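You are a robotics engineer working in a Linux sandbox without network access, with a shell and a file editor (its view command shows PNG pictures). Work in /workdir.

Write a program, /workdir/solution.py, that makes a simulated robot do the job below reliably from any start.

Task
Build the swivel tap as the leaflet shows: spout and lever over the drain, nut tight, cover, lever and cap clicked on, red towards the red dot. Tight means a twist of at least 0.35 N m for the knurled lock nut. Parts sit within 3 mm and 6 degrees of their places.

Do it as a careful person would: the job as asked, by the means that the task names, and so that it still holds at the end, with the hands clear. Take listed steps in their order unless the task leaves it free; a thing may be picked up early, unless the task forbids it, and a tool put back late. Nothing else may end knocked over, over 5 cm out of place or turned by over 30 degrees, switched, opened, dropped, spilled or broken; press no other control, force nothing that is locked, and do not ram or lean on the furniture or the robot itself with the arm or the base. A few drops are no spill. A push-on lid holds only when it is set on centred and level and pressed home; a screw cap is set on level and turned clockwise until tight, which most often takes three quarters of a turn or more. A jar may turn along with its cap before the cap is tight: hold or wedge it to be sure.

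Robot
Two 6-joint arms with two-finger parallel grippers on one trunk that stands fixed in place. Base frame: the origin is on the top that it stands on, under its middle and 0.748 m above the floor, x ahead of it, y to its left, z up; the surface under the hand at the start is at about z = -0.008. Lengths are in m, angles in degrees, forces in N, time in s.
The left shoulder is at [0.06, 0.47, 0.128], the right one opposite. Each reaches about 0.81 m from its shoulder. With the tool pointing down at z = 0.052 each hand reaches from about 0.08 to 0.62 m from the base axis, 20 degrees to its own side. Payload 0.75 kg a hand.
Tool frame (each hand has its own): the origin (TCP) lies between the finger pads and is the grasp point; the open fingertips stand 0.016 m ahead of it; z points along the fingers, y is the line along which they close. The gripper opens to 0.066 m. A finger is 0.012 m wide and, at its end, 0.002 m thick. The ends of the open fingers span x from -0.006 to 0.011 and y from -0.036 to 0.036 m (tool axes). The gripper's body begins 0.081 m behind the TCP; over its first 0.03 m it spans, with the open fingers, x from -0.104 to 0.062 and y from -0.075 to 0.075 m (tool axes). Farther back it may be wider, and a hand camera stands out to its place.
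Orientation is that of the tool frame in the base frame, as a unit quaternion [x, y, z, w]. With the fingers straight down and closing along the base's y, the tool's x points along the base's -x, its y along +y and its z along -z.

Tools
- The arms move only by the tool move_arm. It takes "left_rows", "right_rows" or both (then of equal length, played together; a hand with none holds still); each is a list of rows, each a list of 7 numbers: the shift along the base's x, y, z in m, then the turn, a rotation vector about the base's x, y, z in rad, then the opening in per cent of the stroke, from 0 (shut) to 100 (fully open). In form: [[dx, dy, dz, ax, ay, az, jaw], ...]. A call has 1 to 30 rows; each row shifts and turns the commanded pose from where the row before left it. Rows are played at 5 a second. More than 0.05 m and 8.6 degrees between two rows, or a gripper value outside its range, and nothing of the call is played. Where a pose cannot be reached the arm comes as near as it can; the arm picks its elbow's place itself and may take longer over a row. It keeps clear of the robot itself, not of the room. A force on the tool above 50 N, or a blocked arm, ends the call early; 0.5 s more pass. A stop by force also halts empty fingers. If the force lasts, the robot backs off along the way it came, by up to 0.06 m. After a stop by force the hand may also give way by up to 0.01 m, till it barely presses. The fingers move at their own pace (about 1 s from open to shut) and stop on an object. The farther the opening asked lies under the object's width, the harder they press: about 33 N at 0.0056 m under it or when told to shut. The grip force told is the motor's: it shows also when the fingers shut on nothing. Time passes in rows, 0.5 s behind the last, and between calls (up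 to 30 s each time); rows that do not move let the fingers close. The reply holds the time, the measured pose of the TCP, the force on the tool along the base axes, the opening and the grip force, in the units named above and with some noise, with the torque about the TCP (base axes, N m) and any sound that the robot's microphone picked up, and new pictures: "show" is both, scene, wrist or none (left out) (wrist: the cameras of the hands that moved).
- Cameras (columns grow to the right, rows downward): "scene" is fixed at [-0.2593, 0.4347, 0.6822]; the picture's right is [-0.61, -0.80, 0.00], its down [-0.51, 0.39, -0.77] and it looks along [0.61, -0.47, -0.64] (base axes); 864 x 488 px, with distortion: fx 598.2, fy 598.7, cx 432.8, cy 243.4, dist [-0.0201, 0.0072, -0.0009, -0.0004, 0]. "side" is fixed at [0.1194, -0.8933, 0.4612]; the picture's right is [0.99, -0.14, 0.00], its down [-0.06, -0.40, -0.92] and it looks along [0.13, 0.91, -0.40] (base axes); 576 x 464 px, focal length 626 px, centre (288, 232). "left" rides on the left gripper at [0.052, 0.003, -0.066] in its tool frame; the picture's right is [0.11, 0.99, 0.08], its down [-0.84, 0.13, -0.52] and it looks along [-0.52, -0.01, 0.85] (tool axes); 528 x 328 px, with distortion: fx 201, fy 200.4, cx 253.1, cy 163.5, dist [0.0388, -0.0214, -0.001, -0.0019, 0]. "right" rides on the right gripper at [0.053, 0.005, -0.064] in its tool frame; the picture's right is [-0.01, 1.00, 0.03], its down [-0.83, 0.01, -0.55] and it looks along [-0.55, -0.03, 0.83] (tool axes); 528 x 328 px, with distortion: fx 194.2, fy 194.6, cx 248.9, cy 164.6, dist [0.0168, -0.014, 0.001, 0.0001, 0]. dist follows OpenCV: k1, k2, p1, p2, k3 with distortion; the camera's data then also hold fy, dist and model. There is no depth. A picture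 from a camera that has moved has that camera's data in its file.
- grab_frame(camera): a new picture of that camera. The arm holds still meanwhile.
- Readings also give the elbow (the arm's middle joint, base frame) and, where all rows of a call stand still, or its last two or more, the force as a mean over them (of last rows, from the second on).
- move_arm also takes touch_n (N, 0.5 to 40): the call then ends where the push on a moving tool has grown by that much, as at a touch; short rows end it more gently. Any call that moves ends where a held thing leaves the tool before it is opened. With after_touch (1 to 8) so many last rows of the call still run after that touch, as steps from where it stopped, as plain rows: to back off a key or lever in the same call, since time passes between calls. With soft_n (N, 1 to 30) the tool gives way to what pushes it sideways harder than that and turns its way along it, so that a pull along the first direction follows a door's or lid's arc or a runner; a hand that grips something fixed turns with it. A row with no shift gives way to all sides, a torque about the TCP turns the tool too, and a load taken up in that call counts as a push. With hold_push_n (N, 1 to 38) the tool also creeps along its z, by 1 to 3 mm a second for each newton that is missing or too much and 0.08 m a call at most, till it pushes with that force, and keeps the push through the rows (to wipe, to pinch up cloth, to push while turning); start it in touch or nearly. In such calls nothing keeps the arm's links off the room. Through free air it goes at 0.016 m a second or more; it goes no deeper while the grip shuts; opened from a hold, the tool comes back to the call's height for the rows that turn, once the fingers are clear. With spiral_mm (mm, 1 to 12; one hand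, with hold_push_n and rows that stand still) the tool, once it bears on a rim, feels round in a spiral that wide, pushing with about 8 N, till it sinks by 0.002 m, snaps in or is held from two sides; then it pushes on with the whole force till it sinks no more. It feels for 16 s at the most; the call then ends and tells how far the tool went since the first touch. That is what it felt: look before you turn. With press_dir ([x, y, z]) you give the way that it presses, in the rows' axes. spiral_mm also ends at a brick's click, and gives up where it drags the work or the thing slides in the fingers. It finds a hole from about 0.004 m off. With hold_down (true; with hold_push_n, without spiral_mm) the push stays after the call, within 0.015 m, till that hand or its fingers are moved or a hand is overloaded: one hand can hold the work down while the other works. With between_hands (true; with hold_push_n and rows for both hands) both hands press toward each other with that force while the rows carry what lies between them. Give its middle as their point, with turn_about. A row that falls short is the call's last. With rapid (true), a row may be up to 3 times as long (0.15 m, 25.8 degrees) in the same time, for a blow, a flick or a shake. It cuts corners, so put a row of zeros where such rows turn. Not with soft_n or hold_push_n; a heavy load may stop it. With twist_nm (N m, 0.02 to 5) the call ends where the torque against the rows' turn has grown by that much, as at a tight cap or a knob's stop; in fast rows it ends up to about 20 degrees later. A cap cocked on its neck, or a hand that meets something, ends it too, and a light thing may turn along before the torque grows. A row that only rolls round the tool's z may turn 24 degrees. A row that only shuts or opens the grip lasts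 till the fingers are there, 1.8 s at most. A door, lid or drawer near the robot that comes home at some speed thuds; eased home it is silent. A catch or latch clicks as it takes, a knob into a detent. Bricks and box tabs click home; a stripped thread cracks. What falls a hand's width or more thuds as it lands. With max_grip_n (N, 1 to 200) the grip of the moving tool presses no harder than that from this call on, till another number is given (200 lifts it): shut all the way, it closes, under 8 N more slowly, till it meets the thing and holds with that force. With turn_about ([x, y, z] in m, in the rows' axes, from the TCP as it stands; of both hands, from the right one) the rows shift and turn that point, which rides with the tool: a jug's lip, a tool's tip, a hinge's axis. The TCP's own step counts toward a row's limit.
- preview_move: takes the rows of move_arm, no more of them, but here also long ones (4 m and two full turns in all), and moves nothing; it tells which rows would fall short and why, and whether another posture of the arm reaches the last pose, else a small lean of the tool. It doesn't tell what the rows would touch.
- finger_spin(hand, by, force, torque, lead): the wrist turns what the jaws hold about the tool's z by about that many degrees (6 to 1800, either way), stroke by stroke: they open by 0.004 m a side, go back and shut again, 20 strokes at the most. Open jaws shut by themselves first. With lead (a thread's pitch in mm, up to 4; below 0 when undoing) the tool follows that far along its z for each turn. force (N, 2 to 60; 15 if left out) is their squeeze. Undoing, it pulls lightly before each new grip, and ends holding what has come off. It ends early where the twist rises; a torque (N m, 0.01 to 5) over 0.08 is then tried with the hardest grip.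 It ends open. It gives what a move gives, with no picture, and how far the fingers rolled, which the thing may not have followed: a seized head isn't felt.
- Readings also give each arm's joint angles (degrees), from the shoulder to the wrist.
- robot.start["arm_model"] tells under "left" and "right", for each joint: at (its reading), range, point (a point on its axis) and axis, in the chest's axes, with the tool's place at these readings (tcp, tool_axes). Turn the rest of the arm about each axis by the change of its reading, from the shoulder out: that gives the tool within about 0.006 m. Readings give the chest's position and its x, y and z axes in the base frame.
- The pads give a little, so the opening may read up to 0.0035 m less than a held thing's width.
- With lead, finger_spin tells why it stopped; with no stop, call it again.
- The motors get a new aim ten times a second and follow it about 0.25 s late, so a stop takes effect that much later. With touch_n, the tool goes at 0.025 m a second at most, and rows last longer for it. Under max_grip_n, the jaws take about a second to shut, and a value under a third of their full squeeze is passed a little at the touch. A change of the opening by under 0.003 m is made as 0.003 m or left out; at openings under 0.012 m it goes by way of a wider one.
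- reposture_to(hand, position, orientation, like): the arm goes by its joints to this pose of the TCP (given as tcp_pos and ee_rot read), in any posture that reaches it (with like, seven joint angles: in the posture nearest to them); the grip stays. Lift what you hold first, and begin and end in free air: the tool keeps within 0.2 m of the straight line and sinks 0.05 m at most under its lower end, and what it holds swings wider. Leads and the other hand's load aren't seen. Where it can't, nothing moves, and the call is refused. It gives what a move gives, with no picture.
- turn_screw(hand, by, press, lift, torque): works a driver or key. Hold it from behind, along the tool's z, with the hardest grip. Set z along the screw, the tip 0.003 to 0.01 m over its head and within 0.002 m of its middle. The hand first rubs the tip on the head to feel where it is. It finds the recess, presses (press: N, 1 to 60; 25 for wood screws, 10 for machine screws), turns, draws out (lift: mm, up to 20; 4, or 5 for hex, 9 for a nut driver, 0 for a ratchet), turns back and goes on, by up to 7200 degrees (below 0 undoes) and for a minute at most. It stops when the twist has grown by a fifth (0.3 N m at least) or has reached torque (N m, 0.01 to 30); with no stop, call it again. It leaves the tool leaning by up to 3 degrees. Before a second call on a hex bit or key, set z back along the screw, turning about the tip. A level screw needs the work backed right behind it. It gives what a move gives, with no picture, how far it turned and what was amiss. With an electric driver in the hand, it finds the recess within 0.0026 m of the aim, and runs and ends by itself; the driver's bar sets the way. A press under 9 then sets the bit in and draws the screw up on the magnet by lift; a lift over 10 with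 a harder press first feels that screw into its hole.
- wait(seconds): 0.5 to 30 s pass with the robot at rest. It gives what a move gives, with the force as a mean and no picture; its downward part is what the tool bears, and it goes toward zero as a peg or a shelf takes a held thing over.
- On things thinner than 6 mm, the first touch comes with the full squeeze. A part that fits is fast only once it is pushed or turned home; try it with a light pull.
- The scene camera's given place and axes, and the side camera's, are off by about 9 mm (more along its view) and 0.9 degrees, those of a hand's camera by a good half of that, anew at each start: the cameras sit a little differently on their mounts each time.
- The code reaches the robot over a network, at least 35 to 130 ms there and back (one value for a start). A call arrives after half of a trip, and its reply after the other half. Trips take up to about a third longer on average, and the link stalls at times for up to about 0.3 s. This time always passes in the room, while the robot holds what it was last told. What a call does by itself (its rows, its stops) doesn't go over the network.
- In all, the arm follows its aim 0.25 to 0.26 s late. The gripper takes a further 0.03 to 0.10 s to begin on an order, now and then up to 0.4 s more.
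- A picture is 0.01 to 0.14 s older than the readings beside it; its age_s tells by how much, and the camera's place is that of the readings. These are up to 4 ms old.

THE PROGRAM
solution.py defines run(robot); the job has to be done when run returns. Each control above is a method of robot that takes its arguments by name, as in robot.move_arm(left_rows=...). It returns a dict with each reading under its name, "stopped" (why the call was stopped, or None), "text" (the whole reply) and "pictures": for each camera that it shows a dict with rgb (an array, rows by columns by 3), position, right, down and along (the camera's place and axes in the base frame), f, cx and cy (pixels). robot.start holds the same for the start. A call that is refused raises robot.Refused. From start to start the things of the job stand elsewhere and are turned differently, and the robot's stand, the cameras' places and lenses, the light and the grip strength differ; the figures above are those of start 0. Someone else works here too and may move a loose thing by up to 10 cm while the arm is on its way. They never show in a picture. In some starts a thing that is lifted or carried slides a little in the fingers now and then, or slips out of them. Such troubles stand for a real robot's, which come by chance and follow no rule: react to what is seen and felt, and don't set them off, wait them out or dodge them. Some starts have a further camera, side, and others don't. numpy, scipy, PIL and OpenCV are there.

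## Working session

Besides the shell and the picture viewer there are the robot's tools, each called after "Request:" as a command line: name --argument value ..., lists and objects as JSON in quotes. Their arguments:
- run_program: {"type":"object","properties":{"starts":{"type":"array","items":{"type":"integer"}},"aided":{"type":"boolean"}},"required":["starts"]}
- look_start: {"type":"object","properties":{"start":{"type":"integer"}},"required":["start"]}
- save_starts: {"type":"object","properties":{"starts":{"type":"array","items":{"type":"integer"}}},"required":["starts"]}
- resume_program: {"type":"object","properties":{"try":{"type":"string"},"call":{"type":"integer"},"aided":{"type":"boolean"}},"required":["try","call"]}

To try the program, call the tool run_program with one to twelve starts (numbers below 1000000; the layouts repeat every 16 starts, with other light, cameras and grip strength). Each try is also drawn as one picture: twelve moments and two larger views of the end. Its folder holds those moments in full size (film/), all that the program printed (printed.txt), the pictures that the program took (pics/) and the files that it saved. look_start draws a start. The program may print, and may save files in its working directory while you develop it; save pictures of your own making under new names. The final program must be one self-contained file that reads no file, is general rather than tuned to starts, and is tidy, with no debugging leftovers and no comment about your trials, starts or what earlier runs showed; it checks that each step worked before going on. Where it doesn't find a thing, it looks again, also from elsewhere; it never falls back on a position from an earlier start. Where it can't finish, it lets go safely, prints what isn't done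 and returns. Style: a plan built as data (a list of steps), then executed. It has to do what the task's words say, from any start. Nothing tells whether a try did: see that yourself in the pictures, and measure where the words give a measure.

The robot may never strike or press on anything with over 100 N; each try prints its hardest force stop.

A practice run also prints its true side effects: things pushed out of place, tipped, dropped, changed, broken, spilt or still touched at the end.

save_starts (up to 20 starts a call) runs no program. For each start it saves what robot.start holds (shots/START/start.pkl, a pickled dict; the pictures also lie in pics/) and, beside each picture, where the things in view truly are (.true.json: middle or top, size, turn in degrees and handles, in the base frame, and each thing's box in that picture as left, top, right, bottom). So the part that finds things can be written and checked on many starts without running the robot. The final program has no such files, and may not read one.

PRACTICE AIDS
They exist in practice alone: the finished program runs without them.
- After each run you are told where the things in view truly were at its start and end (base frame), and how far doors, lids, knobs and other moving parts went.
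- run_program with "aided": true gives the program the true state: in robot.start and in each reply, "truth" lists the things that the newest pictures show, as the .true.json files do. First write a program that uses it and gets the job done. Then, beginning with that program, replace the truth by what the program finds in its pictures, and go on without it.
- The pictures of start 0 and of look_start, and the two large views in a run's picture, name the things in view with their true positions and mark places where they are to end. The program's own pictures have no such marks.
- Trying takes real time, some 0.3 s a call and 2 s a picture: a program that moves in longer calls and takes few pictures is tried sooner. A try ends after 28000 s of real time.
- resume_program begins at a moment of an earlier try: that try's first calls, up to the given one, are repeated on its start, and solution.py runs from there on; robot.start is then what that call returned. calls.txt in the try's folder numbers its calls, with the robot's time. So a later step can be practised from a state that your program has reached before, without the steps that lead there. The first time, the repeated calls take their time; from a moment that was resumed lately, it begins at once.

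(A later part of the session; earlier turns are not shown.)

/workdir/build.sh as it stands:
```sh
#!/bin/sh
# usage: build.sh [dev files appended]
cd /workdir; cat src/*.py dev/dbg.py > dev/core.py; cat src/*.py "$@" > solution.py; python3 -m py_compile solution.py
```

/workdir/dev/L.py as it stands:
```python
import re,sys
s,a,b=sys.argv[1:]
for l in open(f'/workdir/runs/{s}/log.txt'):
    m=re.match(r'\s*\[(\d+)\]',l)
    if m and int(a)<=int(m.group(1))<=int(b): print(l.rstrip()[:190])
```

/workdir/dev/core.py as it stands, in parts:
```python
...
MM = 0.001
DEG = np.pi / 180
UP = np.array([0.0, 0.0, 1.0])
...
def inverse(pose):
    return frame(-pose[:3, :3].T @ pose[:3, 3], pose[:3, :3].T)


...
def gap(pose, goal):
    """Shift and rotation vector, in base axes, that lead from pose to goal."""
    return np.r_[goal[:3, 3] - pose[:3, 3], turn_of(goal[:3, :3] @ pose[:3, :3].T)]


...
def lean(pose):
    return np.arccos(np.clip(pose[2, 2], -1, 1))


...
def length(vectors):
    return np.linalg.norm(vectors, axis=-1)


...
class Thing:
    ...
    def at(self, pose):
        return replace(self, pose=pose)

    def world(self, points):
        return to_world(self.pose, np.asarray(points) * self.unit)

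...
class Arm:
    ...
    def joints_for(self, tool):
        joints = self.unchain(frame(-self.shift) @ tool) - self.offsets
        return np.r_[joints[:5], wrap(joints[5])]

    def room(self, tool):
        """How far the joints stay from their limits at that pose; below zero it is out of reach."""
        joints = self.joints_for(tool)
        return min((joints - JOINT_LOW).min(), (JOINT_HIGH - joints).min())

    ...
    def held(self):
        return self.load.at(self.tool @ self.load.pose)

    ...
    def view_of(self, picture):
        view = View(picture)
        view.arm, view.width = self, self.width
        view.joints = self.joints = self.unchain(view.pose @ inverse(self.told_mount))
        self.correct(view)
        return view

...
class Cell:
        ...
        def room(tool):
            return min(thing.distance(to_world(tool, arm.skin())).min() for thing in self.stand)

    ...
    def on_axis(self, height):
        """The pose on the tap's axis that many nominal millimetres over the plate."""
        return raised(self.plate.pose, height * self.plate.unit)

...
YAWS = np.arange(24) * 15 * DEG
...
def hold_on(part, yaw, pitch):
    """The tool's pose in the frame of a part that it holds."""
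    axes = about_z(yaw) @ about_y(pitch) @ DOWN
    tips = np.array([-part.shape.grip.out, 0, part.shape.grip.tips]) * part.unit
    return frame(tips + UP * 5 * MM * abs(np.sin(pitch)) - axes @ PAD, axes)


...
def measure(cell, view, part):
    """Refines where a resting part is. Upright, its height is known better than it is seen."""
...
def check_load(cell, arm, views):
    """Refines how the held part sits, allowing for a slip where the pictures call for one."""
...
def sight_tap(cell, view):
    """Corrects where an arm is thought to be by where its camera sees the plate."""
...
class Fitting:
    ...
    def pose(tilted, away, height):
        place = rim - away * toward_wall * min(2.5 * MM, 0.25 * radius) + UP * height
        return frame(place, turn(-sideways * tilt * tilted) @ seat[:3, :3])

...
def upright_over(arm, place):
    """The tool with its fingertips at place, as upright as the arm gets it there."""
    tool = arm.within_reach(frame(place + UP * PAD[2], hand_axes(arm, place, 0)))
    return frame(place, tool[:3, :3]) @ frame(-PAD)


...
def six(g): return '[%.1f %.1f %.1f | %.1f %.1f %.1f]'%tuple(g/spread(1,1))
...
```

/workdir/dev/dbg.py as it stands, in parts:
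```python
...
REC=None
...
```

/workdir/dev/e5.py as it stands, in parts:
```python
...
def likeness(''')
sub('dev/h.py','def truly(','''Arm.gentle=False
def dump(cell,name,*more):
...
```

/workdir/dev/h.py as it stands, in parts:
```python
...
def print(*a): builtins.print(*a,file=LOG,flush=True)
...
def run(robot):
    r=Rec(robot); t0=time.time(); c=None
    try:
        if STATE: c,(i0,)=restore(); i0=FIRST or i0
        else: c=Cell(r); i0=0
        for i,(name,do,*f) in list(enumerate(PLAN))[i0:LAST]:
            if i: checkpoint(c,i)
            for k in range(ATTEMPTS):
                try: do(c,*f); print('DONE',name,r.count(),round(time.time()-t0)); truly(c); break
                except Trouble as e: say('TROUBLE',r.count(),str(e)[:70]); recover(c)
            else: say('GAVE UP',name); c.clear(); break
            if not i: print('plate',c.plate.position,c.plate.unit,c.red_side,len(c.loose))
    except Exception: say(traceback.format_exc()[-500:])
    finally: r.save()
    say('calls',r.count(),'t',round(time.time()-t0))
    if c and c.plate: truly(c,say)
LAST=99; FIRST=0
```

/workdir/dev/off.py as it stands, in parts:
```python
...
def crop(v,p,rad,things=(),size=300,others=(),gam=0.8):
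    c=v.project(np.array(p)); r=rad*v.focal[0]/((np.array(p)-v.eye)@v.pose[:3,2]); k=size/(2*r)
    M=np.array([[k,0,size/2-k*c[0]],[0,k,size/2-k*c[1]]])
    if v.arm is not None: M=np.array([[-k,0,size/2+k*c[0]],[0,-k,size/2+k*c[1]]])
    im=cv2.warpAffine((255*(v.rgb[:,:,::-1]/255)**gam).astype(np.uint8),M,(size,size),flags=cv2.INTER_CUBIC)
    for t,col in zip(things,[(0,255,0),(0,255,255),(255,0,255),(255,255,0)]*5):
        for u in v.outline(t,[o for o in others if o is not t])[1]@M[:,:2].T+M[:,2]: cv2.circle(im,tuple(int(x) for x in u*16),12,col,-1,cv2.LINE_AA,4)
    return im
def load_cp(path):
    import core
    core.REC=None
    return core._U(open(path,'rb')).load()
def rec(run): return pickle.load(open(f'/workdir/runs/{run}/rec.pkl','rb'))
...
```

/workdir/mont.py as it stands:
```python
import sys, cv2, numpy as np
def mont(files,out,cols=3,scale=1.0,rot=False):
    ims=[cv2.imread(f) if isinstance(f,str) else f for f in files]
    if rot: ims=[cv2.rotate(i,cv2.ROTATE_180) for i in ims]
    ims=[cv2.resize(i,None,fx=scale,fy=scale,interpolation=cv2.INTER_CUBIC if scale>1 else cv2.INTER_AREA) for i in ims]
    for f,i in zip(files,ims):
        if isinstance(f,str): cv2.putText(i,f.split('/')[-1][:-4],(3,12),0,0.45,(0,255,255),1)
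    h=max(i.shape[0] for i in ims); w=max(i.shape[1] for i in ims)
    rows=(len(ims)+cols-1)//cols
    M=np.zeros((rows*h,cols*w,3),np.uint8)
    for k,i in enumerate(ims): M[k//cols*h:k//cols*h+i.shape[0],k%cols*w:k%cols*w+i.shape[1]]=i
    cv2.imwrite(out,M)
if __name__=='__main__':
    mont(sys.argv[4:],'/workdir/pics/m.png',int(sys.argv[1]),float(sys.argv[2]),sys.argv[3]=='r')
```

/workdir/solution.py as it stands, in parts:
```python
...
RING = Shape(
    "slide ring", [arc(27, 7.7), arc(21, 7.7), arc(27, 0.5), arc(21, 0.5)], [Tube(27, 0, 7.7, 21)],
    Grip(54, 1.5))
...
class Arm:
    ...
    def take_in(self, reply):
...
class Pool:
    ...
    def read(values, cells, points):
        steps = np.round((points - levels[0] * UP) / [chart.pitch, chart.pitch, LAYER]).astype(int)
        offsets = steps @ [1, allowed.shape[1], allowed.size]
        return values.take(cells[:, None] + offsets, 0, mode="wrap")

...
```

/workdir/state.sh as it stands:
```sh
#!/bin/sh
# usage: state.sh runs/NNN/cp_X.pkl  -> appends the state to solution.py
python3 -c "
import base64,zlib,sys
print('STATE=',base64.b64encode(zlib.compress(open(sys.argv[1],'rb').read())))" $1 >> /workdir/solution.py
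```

```bash
cd /workdir && python3 - <<'E'
s=open('dev/h.py').read()
s=s.replace("i0=FIRST or i0\n","i0=FIRST or i0; after(c)\n")
s+='''
def after(c): pass
def lost(c,shape,where=None):
    for a in c.arms: a.take_in(REC.start); a.lead=np.zeros(6); a.load=None; a.jaw=100.0
    for p in [p for p in c.loose if p.shape is shape][:1]: c.loose.remove(p)
    c.lost_at=c.plate.position if where is None else np.array(where)
'''
open('dev/h.py','w').write(s)
E
./build.sh dev/dbg.py dev/h.py; ./state.sh runs/055_start413/cp_175.pkl; cat >> solution.py <<'E'
def after(c): lost(c,RING)
ATTEMPTS=1; LAST=4
E
awk '$2>1085 && $2<1200' runs/054_start404/calls.txt | awk '{printf "%s:%s:%s ",$1,$2,substr($4,1,1)}'; ls runs/055_start404
```

```text
546:1085.1:m 547:1086.3:m 548:1087.5:m 549:1089.5:m 550:1091.5:m 551:1093.4:m 552:1094.8:m 553:1096.0:m 554:1097.2:m 555:1101.0:m 556:1102.1:m 557:1103.3:m 558:1104.5:m 559:1105.7:m 560:1106.9:m 561:1108.3:m 562:1108.3:g 563:1108.4:g 564:1110.1:m 565:1111.7:m 566:1111.8:g 567:1111.9:g 568:1118.2:m 569:1123.2:m 570:1123.3:g 571:1129.3:m 572:1129.3:g 573:1134.7:m 574:1134.8:g 575:1139.8:m 576:1139.8:g 577:1154.1:m 578:1155.0:m 579:1161.6:m 580:1162.6:m 581:1162.6:g 582:1167.8:m 583:1167.9:g 584:1170.9:m 585:1171.0:g 586:1176.6:m 587:1176.7:g 588:1186.2:m 589:1191.0:m 590:1191.2:g 591:1197.4:m 592:1197.5:g calls.txt
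cp_110.pkl
cp_157.pkl
cp_195.pkl
cp_251.pkl
cp_313.pkl
cp_392.pkl
cp_395.pkl
cp_431.pkl
cp_451.pkl
cp_498.pkl
cp_518.pkl
cp_556.pkl
cp_590.pkl
cp_593.pkl
cp_66.pkl
film
film.png
log.txt
pics
printed.txt
rec.pkl
solution.py
```

Request:
resume_program --try "054_start413" --call 203 --aided true

```text
start 413: the program ran to its end; ended at 874 s after 119 calls; force stops 0; side effects: none; picture: runs/056_start413/film.png
truly, at the start (base frame, m): slide ring middle [0.18, 0.024, -0.004], turned 6.0 degrees; chrome spout middle [0.338, 0.231, 0.012], turned 177.0 degrees; slide ring middle [0.17, 0.187, -0.004], turned -39.0 degrees; tap cartridge middle [0.206, -0.499, 0.022], turned -99.0 degrees; knurled lock nut middle [0.441, -0.067, 0.0], turned -15.0 degrees; dome cover middle [0.022, -0.266, 0.004], turned -49.0 degrees; tap lever middle [0.342, -0.256, 0.006], turned -160.0 degrees; index cap middle [0.187, -0.294, -0.003], turned 104.0 degrees; leaflet middle [0.6, -0.111, 0.123], turned -96.0 degrees; plumbing toolbox lid middle [0.576, 0.373, 0.148], turned to -0.0 degrees (shut 0.0, open 105.0); plumbing toolbox middle [0.577, 0.373, 0.05], turned -107.0 degrees
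truly, at the end (base frame, m): slide ring middle [0.324, -0.093, 0.041], turned 95.0 degrees; chrome spout middle [0.271, -0.091, 0.063], turned -92.0 degrees; slide ring middle [0.322, -0.091, 0.1], turned -131.0 degrees; tap cartridge middle [0.206, -0.499, 0.022], turned -99.0 degrees; knurled lock nut middle [0.441, -0.067, 0.0], turned -15.0 degrees; dome cover middle [0.022, -0.266, 0.004], turned -49.0 degrees; tap lever middle [0.342, -0.256, 0.006], turned -160.0 degrees; index cap middle [0.187, -0.294, -0.003], turned 104.0 degrees; plumbing toolbox lid middle [0.576, 0.373, 0.148], turned to -0.0 degrees (shut 0.0, open 105.0); plumbing toolbox middle [0.577, 0.373, 0.05], turned -107.0 degrees; leaflet middle [0.6, -0.111, 0.123], turned -96.0 degrees
truly, parts that move: plumbing toolbox lid turns from 0 (shut) to 105 (open) degrees: -0 at the start, -0 to -0 on the way, -0 at the end
TROUBLE 285 no hand can stand the slide ring up from where it lies
GAVE UP slide the second ring on
calls 293 t 267
   TRUE ring z35.0, spout z39.1 a-0 t2, ring z81.8 t26
```

```bash
cd /workdir && cut -c1-170 runs/056_start413/log.txt | head -30; ls runs/056_start413; cat src/58_tumbled.py
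```

```text
checkpoint 175 3
[181] guess 0.299 [ 0.3439 -0.2063  0.019 ] 91.1
[192] close 0.214 [ 0.3617 -0.2384  0.0167] 94.8 true-est [-38. 145.  20.] yaw -0 tilt 0
[218] guess 0.29 [ 0.5196 -0.3109  0.0194] 88.8
[227] close 0.214 [ 0.3617 -0.2384  0.0167] 94.8 true-est [-38. 145.  20.] yaw -0 tilt 0
[227] guess 0.282 [ 0.1822 -0.4582  0.0243] 78.1
[234] close 0.24 [ 0.1786 -0.4696  0.0209] 88.1 true-est [145. 377.  16.] yaw -0 tilt 0
[234] guess 0.27 [ 0.139   0.603  -0.0035] 8.54e-07
[243] close 0.24 [ 0.1786 -0.4696  0.0209] 88.1 true-est [145. 377.  16.] yaw -0 tilt 0
[243] guess 0.227 [0.523  0.1136 0.0244] 87.1
[248] close 0.255 [0.5074 0.0552 0.0211] 71.7 true-est [-183. -148.   16.] yaw 0 tilt 0
[272] guess 0.376 [0.1775 0.3906 0.0197] 73.5
[280] close 0.255 [0.5074 0.0552 0.0211] 71.7 true-est [-183. -148.   16.] yaw 0 tilt 0
[280] guess 0.266 [0.1813 0.4436 0.0234] 76
[285] close 0.275 [0.1652 0.4045 0.0157] 89.3 true-est [ 159. -498.   21.] yaw 0 tilt 0
TROUBLE 285 no hand can stand the slide ring up from where it lies
GAVE UP slide the second ring on
calls 293 t 267
   TRUE ring z35.0, spout z39.1 a-0 t2, ring z81.8 t26
calls.txt
cp_175.pkl
drop_192.pkl
drop_227.pkl
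drop_234.pkl
drop_243.pkl
drop_248.pkl
drop_280.pkl
drop_285.pkl
film
film.png
log.txt
pics
printed.txt
rec.pkl
solution.py
# ---------------------------------------------------------------- finding fallen parts

ROLLS = np.array([0, 20, 50, 90, 160, 180]) * DEG
LAYER = 6 * MM
# points inside each part, which show its tints whichever way it lies
CORES = {
    RING: [(arc(24, 4, pitch=12), BLACK)],
    SPOUT: [(line((-28, 0, 26), (-125, 0, 26), 12), CHROME)],
    CARTRIDGE: [(arc(5, 6), (-0.2, -0.3, 0)), (arc(5, 28), WHITE), (arc(1, 55), BRASS)],
    NUT: [(arc(19, 7.5, pitch=12), BRASS)],
    COVER: [(arc(19, 15, pitch=12), CHROME)],
    LEVER: [(arc(12, 12, pitch=12), CHROME), (line((-30, 0, 18), (-82, 0, 18), 10), CHROME)],
    CAP: [(arc(6.5, 3, pitch=5), CHROME)],
}


def postures(shape):
    """Axes for all the ways in which a part may come to rest. A long one rests on its far end."""
    if shape in (SPOUT, LEVER):
        ways = lattice(np.arange(0, 360, 3) * DEG, np.array([0, 90, -90, 180]) * DEG)
        return [about_z(yaw) @ about_y(-7 * DEG * abs(np.sin(0.85 * roll))) @ about_x(roll)
                for yaw, roll in ways]
    rolls = ROLLS[ROLLS < 100 * DEG] if shape is RING else ROLLS
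    ways = lattice(np.arange(0, 360, 12) * DEG, rolls, np.arange(3 if shape is CAP else 1) * 2.1)
    return [about_z(yaw) @ about_x(roll) @ about_z(spin) for yaw, roll, spin in ways]


def rough_poses(pool, part, chart, levels, allowed):
    """Lays the part in every posture over the allowed cells. Gives the likeliest of each kind."""
    layers = [chart.points(levels[0] + index * LAYER) for index in range(14)]
    fields = [pooled(pool.views, points, lambda view, pixels: edge_field(view.sample(pixels), 0.7))
              for points in layers]
    fields = np.float32(fields).reshape(-1, 2)
    tints = np.float32([pooled(pool.views, points, pool.tints_at) for points in layers])
    likenesses = [likeness(tints, wanted).ravel() for _, wanted in CORES[part.shape]]

    def read(values, cells, points):
        steps = np.round((points - levels[0] * UP) / [chart.pitch, chart.pitch, LAYER]).astype(int)
        offsets = steps @ [1, allowed.shape[1], allowed.size]
        return values.take(cells[:, None] + offsets, 0, mode="wrap")

    found = []
    for axes, level in itertools.product(postures(part.shape), levels):
        laid, cells = part.at(frame(axes=axes)).resting(level), np.flatnonzero(allowed)
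        tinted = np.mean([read(values, cells, laid.world(core[:, :3])).mean(1)
                          for values, (core, _) in zip(likenesses, CORES[part.shape])], 0)
        cells, tinted = cells[tinted >= 0.5 * tinted.max()], tinted[tinted >= 0.5 * tinted.max()]
        points, tangents = laid.edges(0.3 * UP)
        scores = -np.tensordot(read(fields, cells, points), doubled(tangents)) * tinted ** 0.5
        place = chart.places.reshape(-1, 2)[cells[scores.argmax()]]
        found.append((scores.max() / len(points), laid.at(frame((*place, 0)) @ laid.pose)))
    kinds = [], [], []  # standing, lying and upside down
    for _, laid in sorted(found, key=lambda each: -each[0]):
        kind = kinds[round(lean(laid.pose) / (90 * DEG))]
        if len(kind) < 10 and all(length(laid.middle - other.middle) > 8 * MM
                                  or laid.pose[:3, 2] @ other.pose[:3, 2] < 0.9 for other in kind):
            kind.append(laid)
    return sum(kinds, [])


def confirmed(views, thing, others):
    """The share of a thing's edges that the views confirm, alike for edges of all directions."""
    shown, matched = 10 * np.eye(2), np.zeros((2, 2))
    for view in views:
        own = fit_edges([view], thing, spread(0.3, 0), (2.5, 1.5), others).thing
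        _, pixels, normals = view.outline(own, others)
        if len(pixels):
            offsets, contrast = view.nearest_edges(pixels, normals, 1.5)
            ways = normals @ view.pose[:2, :2].T
            found = (np.abs(offsets) < 0.7) & (contrast > max(4, 2 * view.grain))
            shown += ways.T @ ways
            matched += ways[found].T @ ways[found]
    return np.sqrt(max(np.linalg.det(matched), 0) / np.linalg.det(shown))


def fit_fallen(pool, part, freedom, others):
    """Fits a part that may lie in any way. Gives (merit, part)."""
    views = pool.nearest(part.middle)
    if not views:
        return 0, part
    part = fit_edges(views, part, freedom, (6, 4, 3, 2, 1.5), others, frame(part.middle)).thing
    tinted = [likeness(pooled(views, part.world(core[None, :, :3]), pool.tints_at), wanted).mean()
              for core, wanted in CORES[part.shape]]
    if lean(part.pose) < 45 * DEG:
        tinted = pool.tint_match(views, part, np.eye(3)[None])
    return confirmed(views, part, others) * np.mean(tinted) ** 0.5, part
```

```bash
cd /workdir && cat runs/054_start404/pics/612_left.json | tr -d ' \n' | cut -c1-600; echo; sed -n 1,232p src/30_vision.py | grep -n "def \|class " ; grep -n "class View" -A22 src/30_vision.py; grep -n "def fit_edges" -A52 src/30_vision.py; cat src/78_spout.py | sed -n 1,22p
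```

```text
{"position":[0.4169,0.1098,0.2127],"right":[0.994,-0.1041,-0.0331],"down":[-0.0513,-0.7114,0.7009],"along":[-0.0965,-0.6951,-0.7124],"f":151.0,"cx":250.2,"cy":164.9,"fy":151.1,"dist":[-0.0188,0.0142,0.0009,0.0014,0],"model":"radial","age_s":0.087}

3:class View:
6:    def __init__(self, picture):
18:    def eye(self):
22:    def grain(self):
28:    def project(self, points):
40:    def shows(self, pixels):
45:    def sample(self, pixels, image=None, method=cv2.INTER_LINEAR):
51:    def mask_fingers(self, tool):
57:    def outline(self, thing, others=()):
66:    def nearest_edges(self, pixels, normals, reach):
83:class Fit:
91:    def share(self):
95:def fit_edges(views, thing, freedom, reaches=(4, 2.5, 1.5), others=(), pivot=None):
129:def edge_field(rgb, blur=1.0):
138:def doubled(normals):
143:def fit_mount(views, mount):
169:class Chart:
172:    def __init__(self, low, high, pitch):
177:    def points(self, height):
180:    def lay_out(self, view, height):
184:    def peaks(self, score, count, apart):
194:def spot_strength(image, radius):
202:def find_plate(view, unit=MM):
222:        def misses(step):
3:class View:
4-    """A picture with its lens, the camera's pose and a mask of the pixels free of fingers."""
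5-
6-    def __init__(self, picture):
7-        self.rgb = np.asarray(picture["rgb"])[..., :3].astype(np.float32)
8-        self.focal = np.array([picture["f"], picture.get("fy", picture["f"])])
9-        self.centre = np.array([picture["cx"], picture["cy"]])
10-        self.distortion = np.array(picture.get("dist", np.zeros(5)), float)
11-        axes = np.array([picture["right"], picture["down"], picture["along"]]).T
12-        self.pose = frame(picture["position"], turn(turn_of(axes)))
13-        self.mask = np.zeros(self.rgb.shape[:2], np.uint8)
14-        self.mask[3:-3, 3:-3] = 1
15-        self.arm = self.joints = self.width = None
16-
17-    @property
18-    def eye(self):
19-        return self.pose[:3, 3]
20-
21-    @cached_property
22-    def grain(self):
23-        """The contrast of the edges that show where there are none."""
24-        pixels = lattice(np.arange(10, 500, 20), np.arange(10, 300, 20))
25-        contrast = self.nearest_edges(pixels, np.tile([0.6, 0.8], (len(pixels), 1)), 1.5)[1]
95:def fit_edges(views, thing, freedom, reaches=(4, 2.5, 1.5), others=(), pivot=None):
96-    """Moves thing until its edges lie on those of the pictures.
97-
98-    freedom is the expected size of the step, axis by axis, in the frame of the pivot.
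99-    """
100-    pivot = thing.pose if pivot is None else pivot
101-    relative = inverse(pivot) @ thing.pose
102-    prior = np.diag(np.maximum(freedom, 1e-7) ** -2.0)
103-    step, information, matched, shown = np.zeros(6), prior, 0, 0
104-    for reach in reaches:
105-        slopes, misses, shown = [np.zeros((0, 6))], [np.zeros(0)], 0
106-        for view in views:
107-            points, pixels, normals = view.outline(thing, others)
108-            if not len(points):
109-                continue
110-            shown += len(points)
111-            offsets, contrast = view.nearest_edges(pixels, normals, reach)
112-            moved = view.project(points[:, None] + 1e-5 * pivot[:3, :3].T) - pixels[:, None]
113-            pull = (moved * normals[:, None]).sum(2) / 1e-5
114-            lever = to_local(pivot, points) - step[:3]
115-            slopes.append(np.hstack([pull, np.cross(lever, pull)])[contrast > 4])
116-            misses.append(offsets[contrast > 4])
117-        slopes, misses = np.vstack(slopes), np.concatenate(misses)
118-        change = np.zeros(6)
119-        for softness in reach * np.array([1, 0.6, 0.4, 0.25, 0.25]):
120-            weights = 1 / (softness ** 2 + (misses - slopes @ change) ** 2)
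121-            information = slopes.T * weights @ slopes + prior
122-            change = np.linalg.solve(information, slopes.T * weights @ misses - prior @ step)
123-        step = step + change
124-        thing = thing.at(pivot @ step_pose(step) @ relative)
125-        matched = int((np.abs(misses - slopes @ change) < 0.7).sum())
126-    return Fit(thing, np.linalg.inv(information), matched, shown)
127-
128-
129-def edge_field(rgb, blur=1.0):
130-    """For each pixel the direction of its edge, as a doubled angle, weighted by its clearness."""
131-    smooth = cv2.GaussianBlur(rgb, (0, 0), 0.8)
132-    gx, gy = cv2.Sobel(smooth, -1, 1, 0) / 8, cv2.Sobel(smooth, -1, 0, 1) / 8
133-    xx, yy, xy = (gx * gx).sum(2), (gy * gy).sum(2), (gx * gy).sum(2)
134-    field = np.dstack([xx - yy, 2 * xy]) / (xx + yy + 40)[..., None]
135-    return cv2.GaussianBlur(field, (0, 0), blur)
136-
137-
138-def doubled(normals):
139-    x, y = normals[..., 0], normals[..., 1]
140-    return np.stack([x * x - y * y, 2 * x * y], -1)
141-
142-
143-def fit_mount(views, mount):
144-    """The camera's pose in the tool frame, from where the fingers show in its pictures."""
145-    fingers = Thing(finger_shape(views[0].width), inverse(mount), MM)
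146-    copies = []
147-    for view in views:
# ---------------------------------------------------------------- the swivelling spout

SPOUT_ARM = replace(SPOUT, edges=SPOUT.edges[2:])
WIDEST_SWING = 45 * DEG  # in one stroke


def sight_tap(cell, view):
    """Corrects where an arm is thought to be by where its camera sees the plate."""
    hands = [thing for arm in cell.arms if arm.load for thing in (arm.held, arm.fingers)]
    fit = fit_edges([view], cell.plate, spread(1.5, 0), WIDE[1:], cell.built + cell.loose + hands)
    trace("tap", view.arm.name, cell.plate, fit)
    if fit.share > 0.55 and fit.matched > 30:
        view.arm.shift = view.arm.shift + cell.plate.position - fit.thing.position
        view.arm.correct(view)
    return view


def sight_spout(cell, views):
    """Finds which way the spout on the tap points, as any touch may swing it."""
    if not (spout := cell.spout):
        return
    others = [thing for thing in cell.things if thing is not spout]
```

```bash
cd /workdir/dev && cat >> off.py <<'E'
def saved_view(cell,run,name,width):
    d=json.load(open(f'/workdir/runs/{run}/pics/{name}.json')); d['rgb']=cv2.imread(f'/workdir/runs/{run}/pics/{name}.png')[:,:,::-1]
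    a=cell.arms['right' in name]; a.width=width; return a.view_of(d)
E
cat > t64.py <<'E'
from off import *
import core
from core import *
core.print=print=__import__('builtins').print
cell=load_cp('/workdir/runs/055_start404/cp_518.pkl')[0]; L,R=cell.arms
V=lambda n,w: saved_view(cell,'054_start404',n,w)
part=cell.loose[0]; ims=[]
for n,w in (('576_left',.066),('578_left',.034)):
    v=V(n,w); measure(cell,v,part); ims.append(crop(v,part.middle,.025,[part]))
print('pitch',180-lean(L.tool)/DEG)
hold=hold_on(part,min(YAWS,key=lambda y:length(gap(part.pose@hold_on(part,y,-10*DEG),L.tool)[3:])),-10*DEG)
L.load=part.at(inverse(hold)); cell.loose.remove(part)
v=V('583_left',.0167); check_load(cell,L,[v]); ims.append(crop(v,L.held.middle,.025,[L.held])); print(L.load.position/MM)
ims.append(crop(v,L.held.middle,.025))
for a,b in (('588_left','589_right'),('612_left','613_right')):
    vs=[sight_tap(cell,V(a,.0167)),sight_tap(cell,V(b,.066))]
    try: check_load(cell,L,vs)
    except Trouble as e: print(e)
    print(L.load.position/MM, six(gap(cell.on_axis(143.2),L.held.pose)))
    for v in vs: ims+=[crop(v,L.held.middle,.025,[L.held]),crop(v,L.held.middle,.025)]
mont(ims,'/workdir/pics/m.png',4)
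E
python3 t64.py
```

```text
[0] measure cap [6.5 -2.2 -4.0 | 0.0 0.0 0.3] 0.78/82 lean 0.0 
[0] measure cap [4.3 -2.5 -5.4 | -0.0 0.0 -0.7] 0.88/82 lean 0.0 
pitch 9.942209677677937
[0]   own cap [2.8 -1.7 -3.2 | 0.0 0.0 0.0] 0.78/45 lean 0.5 
[0] load cap [2.9 -1.8 -3.4 | 0.0 0.0 2.3] 0.79/47 lean 0.5  l w16.7 g0 F[ 3. -5.  1.]
[ 0.7054 -0.6606 22.5689]
[0] tap left plate [0.3 0.0 0.7 | -0.0 0.0 0.0] 0.98/148 lean 0.0 
[0] tap right plate [-1.2 1.1 0.1 | -0.0 -0.0 0.0] 1.00/139 lean 0.0 
[0]   own cap [0.5 2.8 2.9 | -0.0 0.0 0.0] 0.76/45 lean 0.6 
[0] load cap [0.2 0.0 0.1 | -0.0 0.0 0.3] 0.62/113 lean 0.6  l w16.7 g0 F[ 3. -5.  1.]
[ 0.7255 -0.42   22.4756] [2.4 1.5 15.5 | 0.0 0.6 0.6]
[0] tap left plate [-0.1 -0.1 -0.1 | -0.0 -0.0 0.0] 0.97/167 lean 0.0 
[0] tap right plate [-0.0 0.1 -0.1 | -0.0 -0.0 0.0] 0.99/149 lean 0.0 
[0]   own cap [0.6 2.3 0.6 | -0.0 0.0 0.0] 0.66/35 lean 0.9 
[0] load cap [0.4 2.8 1.2 | 0.0 -0.1 5.0] 0.58/73 lean 0.9  l w16.7 g0 F[ 3. -5.  1.]
[ 3.3317 -0.4426 20.8681] [2.1 6.1 -2.9 | 0.8 0.3 5.3]
```

View /workdir/pics/m.png

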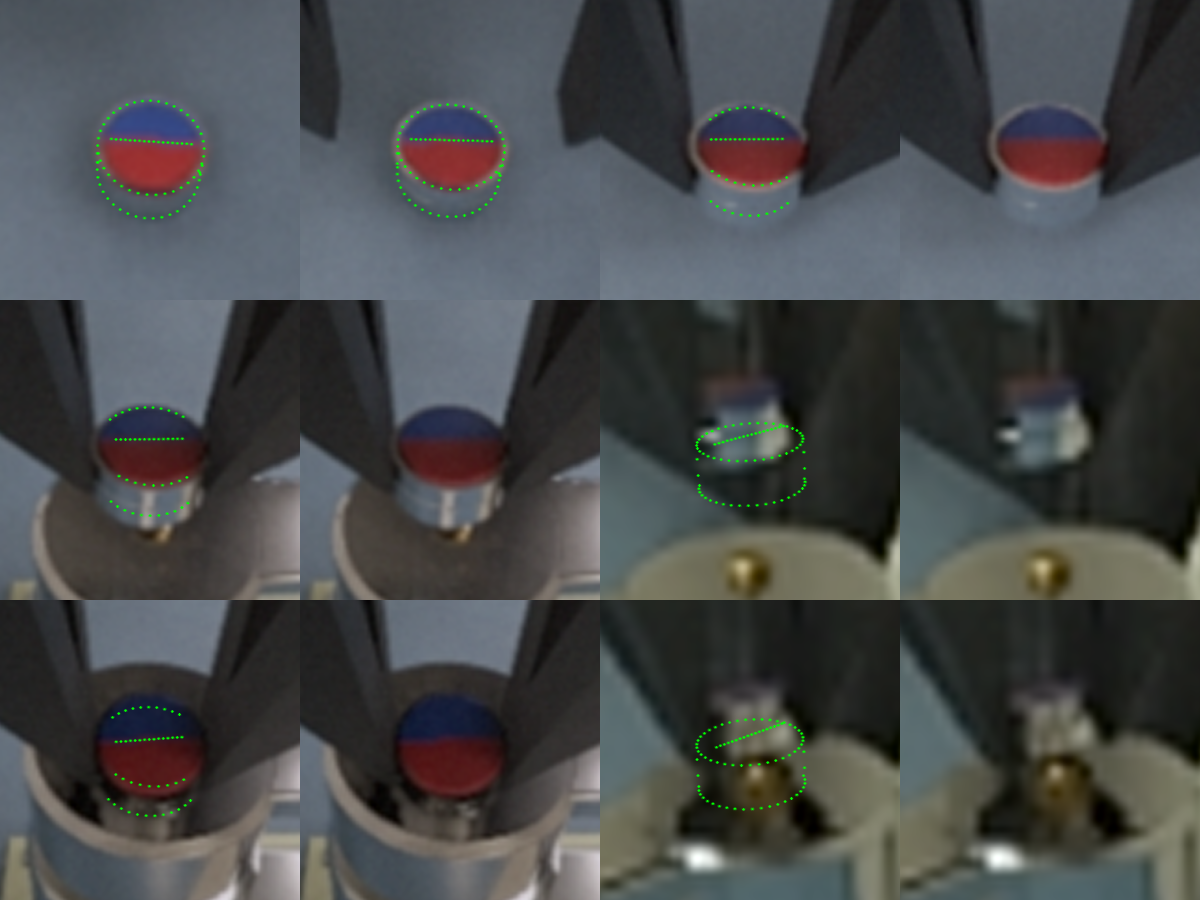

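```bash
cd /workdir/dev && cat > t65.py <<'E'
import re,glob,numpy as np
for f in sorted(glob.glob('/workdir/runs/04*_*/log.txt')+glob.glob('/workdir/runs/05*/log.txt')):
    k=None
    for l in open(f):
        m=re.match(r'\[(\d+)\] == (.*) (left|right) (\S+) (\S+) (\S+)',l)
        if m: k=0; p=m[6]
        if k is not None and '] load' in l:
            k+=1; v=np.array(re.search(r'\[([-\d. ]+)\|',l)[1].split(),float)
            if k==2 and np.linalg.norm(v)>2.6: print(f.split('/')[-2],p,l[:112].strip())
E
python3 t65.py; grep -n "def turned_to_red" -A28 ../src/57_finding.py
```

```text
046_start114 0 [473] load lever [2.5 0.4 1.1 | 2.0 -40.1 -0.1] 0.55/244 lean 40.2 true-est [ -1.   5. -64.] yaw 12 tilt 50 r w4
046_start203 0 [278] load cartridge [-0.3 -0.2 -5.6 | -0.0 -0.1 -1.2] 0.80/246 lean 0.2 true-est [-5. -1. -0.] yaw 0 tilt 0 l w
046_start203 -30 [322] load lock nut [0.9 2.2 -1.4 | 0.1 -0.1 -0.0] 0.75/237 lean 0.6 true-est [-5. -2. -1.] yaw -0 tilt 1 r w45.
046_start203 0 [496] load lever [-2.9 0.2 2.3 | -0.0 -0.1 0.0] 0.67/93 lean 0.0 true-est [-5.  2. -3.] yaw -0 tilt 0 r w49.0 g3
046_start203 -20 [588] load cap [-1.7 1.4 1.6 | 0.0 0.0 -0.0] 0.74/104 lean 0.1 true-est [-5. -1. -3.] yaw -1 tilt 0 l w17.8 g33
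046_start205 -20 [210] load slide ring [-0.9 2.9 2.4 | 0.3 0.2 0.0] 0.47/307 lean 0.6 true-est [-4. -4.  1.] yaw 0 tilt 0 l w50.3
048_start304 -30 [541] load cap [0.1 2.3 -1.6 | -0.0 -0.0 0.8] 0.65/120 lean 0.3 true-est [ 7. -4.  1.] yaw -1 tilt 0 r w19.4 g33
048_start308 -20 [394] load cover [0.7 -1.4 -4.9 | 0.1 0.2 0.0] 0.57/263 lean 0.3 true-est [-0.  3.  0.] yaw 0 tilt 2 l w48.9 g31
048_start308 -10 [579] load cap [-0.4 2.3 2.4 | -0.0 0.0 0.2] 0.55/109 lean 0.4 true-est [1. 7. 3.] yaw -0 tilt 1 l w16.7 g31 F[
048_start309 10 [523] load lever [1.6 2.4 2.9 | 4.8 -7.2 -1.5] 0.59/234 lean 8.3 true-est [ -3.  -5. -10.] yaw -1 tilt 5 r w45.8
051_start309 10 [670] load cap [0.0 0.5 -2.7 | -0.0 -0.0 -1.0] 0.72/113 lean 0.2 true-est [-1. -2. -1.] yaw -0 tilt 0 r w16.6 g3
053_start315 -20 [552] load cap [-2.1 1.4 1.8 | 0.0 0.0 0.1] 0.71/106 lean 0.1 true-est [-4. -1. -1.] yaw -0 tilt 0 l w18.0 g33 F
053_start316 20 [541] load cap [0.7 -0.3 2.7 | 0.0 0.0 0.1] 0.91/53 lean 0.0 true-est [-4.  5. -1.] yaw -0 tilt 0 r w16.8 g33 F[
053_start319 -20 [223] load cartridge [0.1 -0.1 -3.5 | -0.0 0.1 -5.3] 0.81/326 lean 0.4 true-est [ 1. -1.  0.] yaw 2 tilt 1 r w21
053_start322 0 [501] load lever [3.6 -1.1 3.2 | -0.1 -0.1 0.2] 0.73/238 lean 0.5 true-est [-3.  2.  0.] yaw 0 tilt 0 r w47.2 g3
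055_start404 -20 [414] load cover [-0.3 0.4 -5.5 | 0.2 0.1 -0.0] 0.76/263 lean 0.3 true-est [-0.  1. -2.] yaw 0 tilt 1 l w49.0 g3
055_start404 -10 [537] load cap [0.6 1.7 2.2 | 0.0 0.0 0.7] 0.70/99 lean 0.3 true-est [ 0.  1. -3.] yaw 0 tilt 1 l w16.7 g32 F[-2
055_start413 0 [412] load lever [3.2 -1.1 -3.3 | 0.0 -0.2 1.1] 0.45/206 lean 0.2 true-est [-7. -1. -4.] yaw 1 tilt 3 r w47.9 g3
122:def turned_to_red(view, cap):
123-    """The cap, turned so that its red half and the border to its blue half are as pictured."""
124-    def redness(points):
125-        rgb = view.sample(view.project(cap.world(points))[None], method=cv2.INTER_CUBIC)[0]
126-        return rgb[:, 0] - rgb[:, 2]
127-
128-    ring = arc(5, 9.4, pitch=0.8)[:, :3]
129-    x, y, _ = redness(ring) @ ring
130-    cap = cap.at(swung(cap.pose, np.arctan2(-x, y)))
131-    along, offset = np.arange(-7.5, 7.6, 0.5), 0
132-    for reach in (3, 1.5):
133-        across = offset + np.arange(-reach, reach, 0.1)
134-        rise = np.diff(redness(lattice(along, across, [9.4])).reshape(len(along), -1)).clip(0) ** 2
135-        clearness = rise.sum(1) + 1e-9
136-        slope, offset = np.polyfit(along, rise @ across[1:] / clearness, 1,
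137-                                   w=np.sqrt(np.minimum(clearness, np.median(clearness))))
138-        cap = cap.at(swung(cap.pose, np.arctan(slope)))
139-    return cap
140-
141-
```

```bash
cd /workdir/dev && cat > t66.py <<'E'
from off import *
import core
from core import *
print=__import__('builtins').print
cell=load_cp('/workdir/runs/055_start404/cp_556.pkl')[0]; L,R=cell.arms
part=cell.built[-1]
for a in (L,R):
  for h in (24,17,9):
    t=upright_over(a,part.world(UP*h)); print(a.name,h,(a.joints_for(t)/DEG).round(1),round(a.room(t)/DEG,1),round(180-lean(t)/DEG,1),(a.offsets/DEG).round(1))
log=rec('055_start404')
for i in (559,561,568,570): print(i,log[i][0],log[i][2].get('left_joint angles'))
E
python3 t66.py; python3 L.py 055_start404 556 570 | cut -c1-140
```

```text
left 24 [-51.5  45.3  28.8   1.3 104.6  -0.6] -1.2 2.0 [ 0.2 -0.1  0.1 -1.3 -0.7  0.6]
left 17 [-51.5  46.5  27.8   1.3 105.4  -0.6] -2.2 1.0 [ 0.2 -0.1  0.1 -1.3 -0.7  0.6]
left 9 [-51.5  47.6  27.2   1.3 105.9  -0.6] -2.8 0.0 [ 0.2 -0.1  0.1 -1.3 -0.7  0.6]
right 24 [56.  44.3 32.8  1.  81.8 -2.7] 2.8 20.0 [ 0.4  0.7 -1.2 -1.   1.7  2.9]
right 17 [56.  43.5 35.5  1.  79.9 -2.7] 5.5 20.0 [ 0.4  0.7 -1.2 -1.   1.7  2.9]
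right 9 [56.  44.7 34.6  1.  80.6 -2.7] 4.6 19.0 [ 0.4  0.7 -1.2 -1.   1.7  2.9]
559 move_arm [51.7, 46.1, 0.0, 26.7, -1.6, 105.5, 1.0]
561 move_arm [51.7, 46.0, 0.0, 28.8, -1.6, 103.8, 0.7]
568 move_arm [51.5, 45.7, 0.0, 26.3, -1.4, 106.4, 0.7]
570 move_arm [51.5, 45.7, 0.0, 27.6, -1.5, 105.5, 0.7]
[560] tap left plate [-0.5 -0.1 -0.5 | -0.0 -0.0 0.0] 0.99/69 lean 0.0
[560] swing spout [0.0 0.0 -0.2 | 0.0 -0.0 -0.0] 0.89/18 lean 0.0  0.902
[560] top cap [0.5 -0.6 -0.2 | 0.0 0.0 -0.0] 0.65/81 lean 0.0 true-est [-0.  2. -1.] yaw -1 tilt 0 143
[560] twist -0.791 True
[569] tap left plate [-0.5 0.8 -0.0 | -0.0 -0.0 0.0] 0.94/79 lean 0.0
[569] swing spout [0.0 0.2 -0.3 | -0.0 0.0 0.3] 0.95/20 lean 0.0  0.852
[569] top cap [0.6 -0.5 -0.2 | 0.0 0.0 -0.0] 0.72/82 lean 0.0 true-est [-0.  2. -1.] yaw -1 tilt 0 143
[569] twist -0.609 True
```

```bash
cd /workdir && grep -n "class Grip" -B2 -A50 src/20_shapes.py | cut -c1-120; cat src/85_nut.py | sed -n 1,83p
```

```text
113-
114-@dataclass
115:class Grip:
116-    """How a part is held: across this width, the fingertips this far above its underside.
117-
118-    A heavy arm is held by its flat sides, so far out from the axis that the part balances.
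119-    """
120-    width: float
121-    tips: float
122-    out: float = 0.0
123-
124-
125-@dataclass(eq=False)
126-class Shape:
127-    """A part stands on its origin; its arm, handle or lug points along -x. Keyed: not round.
128-
129-    The edges of the underside count only where it has tipped over.
130-    """
131-    name: str
132-    edges: list
133-    solids: list
134-    grip: Grip = None
135-    keyed: bool = False
136-    underside: list = ()
137-
138-    @property
139-    def height(self):
140-        return max(solid.skin()[:, 2].max() for solid in self.solids)
141-
142-    def skin(self):
143-        return np.vstack([solid.skin() for solid in self.solids])
144-
145-
146-@dataclass(eq=False)
147-class Thing:
148-    """A shape at a pose; unit is the true length of its nominal millimetre."""
149-    shape: Shape
150-    pose: np.ndarray
151-    unit: float
152-
153-    @property
154-    def position(self):
155-        return self.pose[:3, 3]
156-
157-    def at(self, pose):
158-        return replace(self, pose=pose)
159-
160-    def world(self, points):
161-        return to_world(self.pose, np.asarray(points) * self.unit)
162-
163-    def skin(self):
164-        return self.world(self.shape.skin())
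165-
# ---------------------------------------------------------------- the lock nut

TIGHT = 0.39  # N m over the running twist
LAST_TWIST = 0.62  # N m as the wrist reads it, its own friction included
PITCH = 1.5
TIGHT_SEAT = 96.6
WOUND_BACK = JOINT_LOW[5] + 8 * DEG


def over_nut(arm, nut, tips):
    """The upright tool on the nut's axis, its wrist wound back, its fingertips at that height."""
    tool = arm.within_reach(frame(nut.world(UP * tips) + UP * PAD[2], DOWN))
    axes = tool[:3, :3] @ about_z(WOUND_BACK - arm.joints_for(tool)[5])
    return frame(nut.world(UP * tips), axes) @ frame(-PAD)


def sight_nut(cell, arm, nut):
    """Looks from above how far down the nut is."""
    cell.travel(arm, over_nut(arm, nut, 42))
    fit = sight_top(cell, arm, nut, 3)
    if fit.share < 0.4:
        raise Trouble("the lock nut is not seen on its thread")
    nut.pose = raised(nut.pose, (fit.thing.position - nut.position)[2])


def grip_nut(arm, nut):
    """Closes the fingers on the nut. Gives the pose of the fingertips."""
    grip = over_nut(arm, nut, 2)
    arm.follow(arm.sweep(arm.joints, np.r_[arm.joints[:5], WOUND_BACK], 30 * MM))
    arm.move(grip, 6 * MM)
    arm.settle(grip, spread(0.9, 0.7))
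    arm.set_jaw(0)
    trace("shut", gap(grip, arm.tool), arm)
    if abs(arm.width - 0.98 * nut.shape.grip.width * nut.unit) > 3.5 * MM:
        raise Trouble("the fingers do not close on the lock nut")
    return grip @ frame(PAD)


def run_down(arm, nut):
    """Turns the nut by one stroke of the wrist. Tells whether the twist rose to tight."""
    tips, angles, tight = grip_nut(arm, nut), np.arange(1, 30) * 7.8 * DEG, False
    lead = PITCH * nut.unit / (2 * np.pi)
    try:
        arm.guide([raised(swung(tips, angle), -lead * angle) for angle in angles],
                  frame(PAD), -2 * UP, twist_nm=TIGHT)
    except Blocked as stop:
        tight = "torque grew" in str(stop)
        if not tight:
            raise
    trace("turn", round((arm.joints[5] - WOUND_BACK) / DEG), tight, arm.torque, gap(tips, arm.tool @ frame(PAD))[:3].round(4), arm)
    nut.pose = raised(nut.pose, -lead * (arm.joints[5] - WOUND_BACK))
    arm.ease()
    arm.set_jaw(STROKE)
    return tight


def last_twist(arm, nut):
    """Twists the nut in small steps, as the wrist springs back a little after a stop."""
    tips = grip_nut(arm, nut)
    for angle in np.arange(2, 15, 2) * DEG:
        arm.guide([swung(tips, angle)] * 2, frame(PAD), -2 * UP)
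        trace("twist", arm.torque, gap(tips, arm.tool @ frame(PAD)), arm)
        if arm.torque[2] > LAST_TWIST:
            break
    arm.ease()
    arm.set_jaw(STROKE)


def tighten(cell, fitting):
    """Turns the nut until it is tight and is seen to be down."""
    nut, arm = cell.built[-1], cell.nearer_arm(cell.plate.position)
    cell.park(cell.other(arm))
    sight_nut(cell, arm, nut)
    if not any(run_down(arm, nut) for _ in range(8)):
        raise Trouble("the lock nut does not get tight")
    last_twist(arm, nut)
    by_turns = nut.position
    sight_nut(cell, arm, nut)
    if cell.plate.local((by_turns + nut.position) / 2)[2] > TIGHT_SEAT + 2.6:
        raise Trouble("the lock nut binds short of its seat")
    nut.pose = cell.on_axis(TIGHT_SEAT)
```

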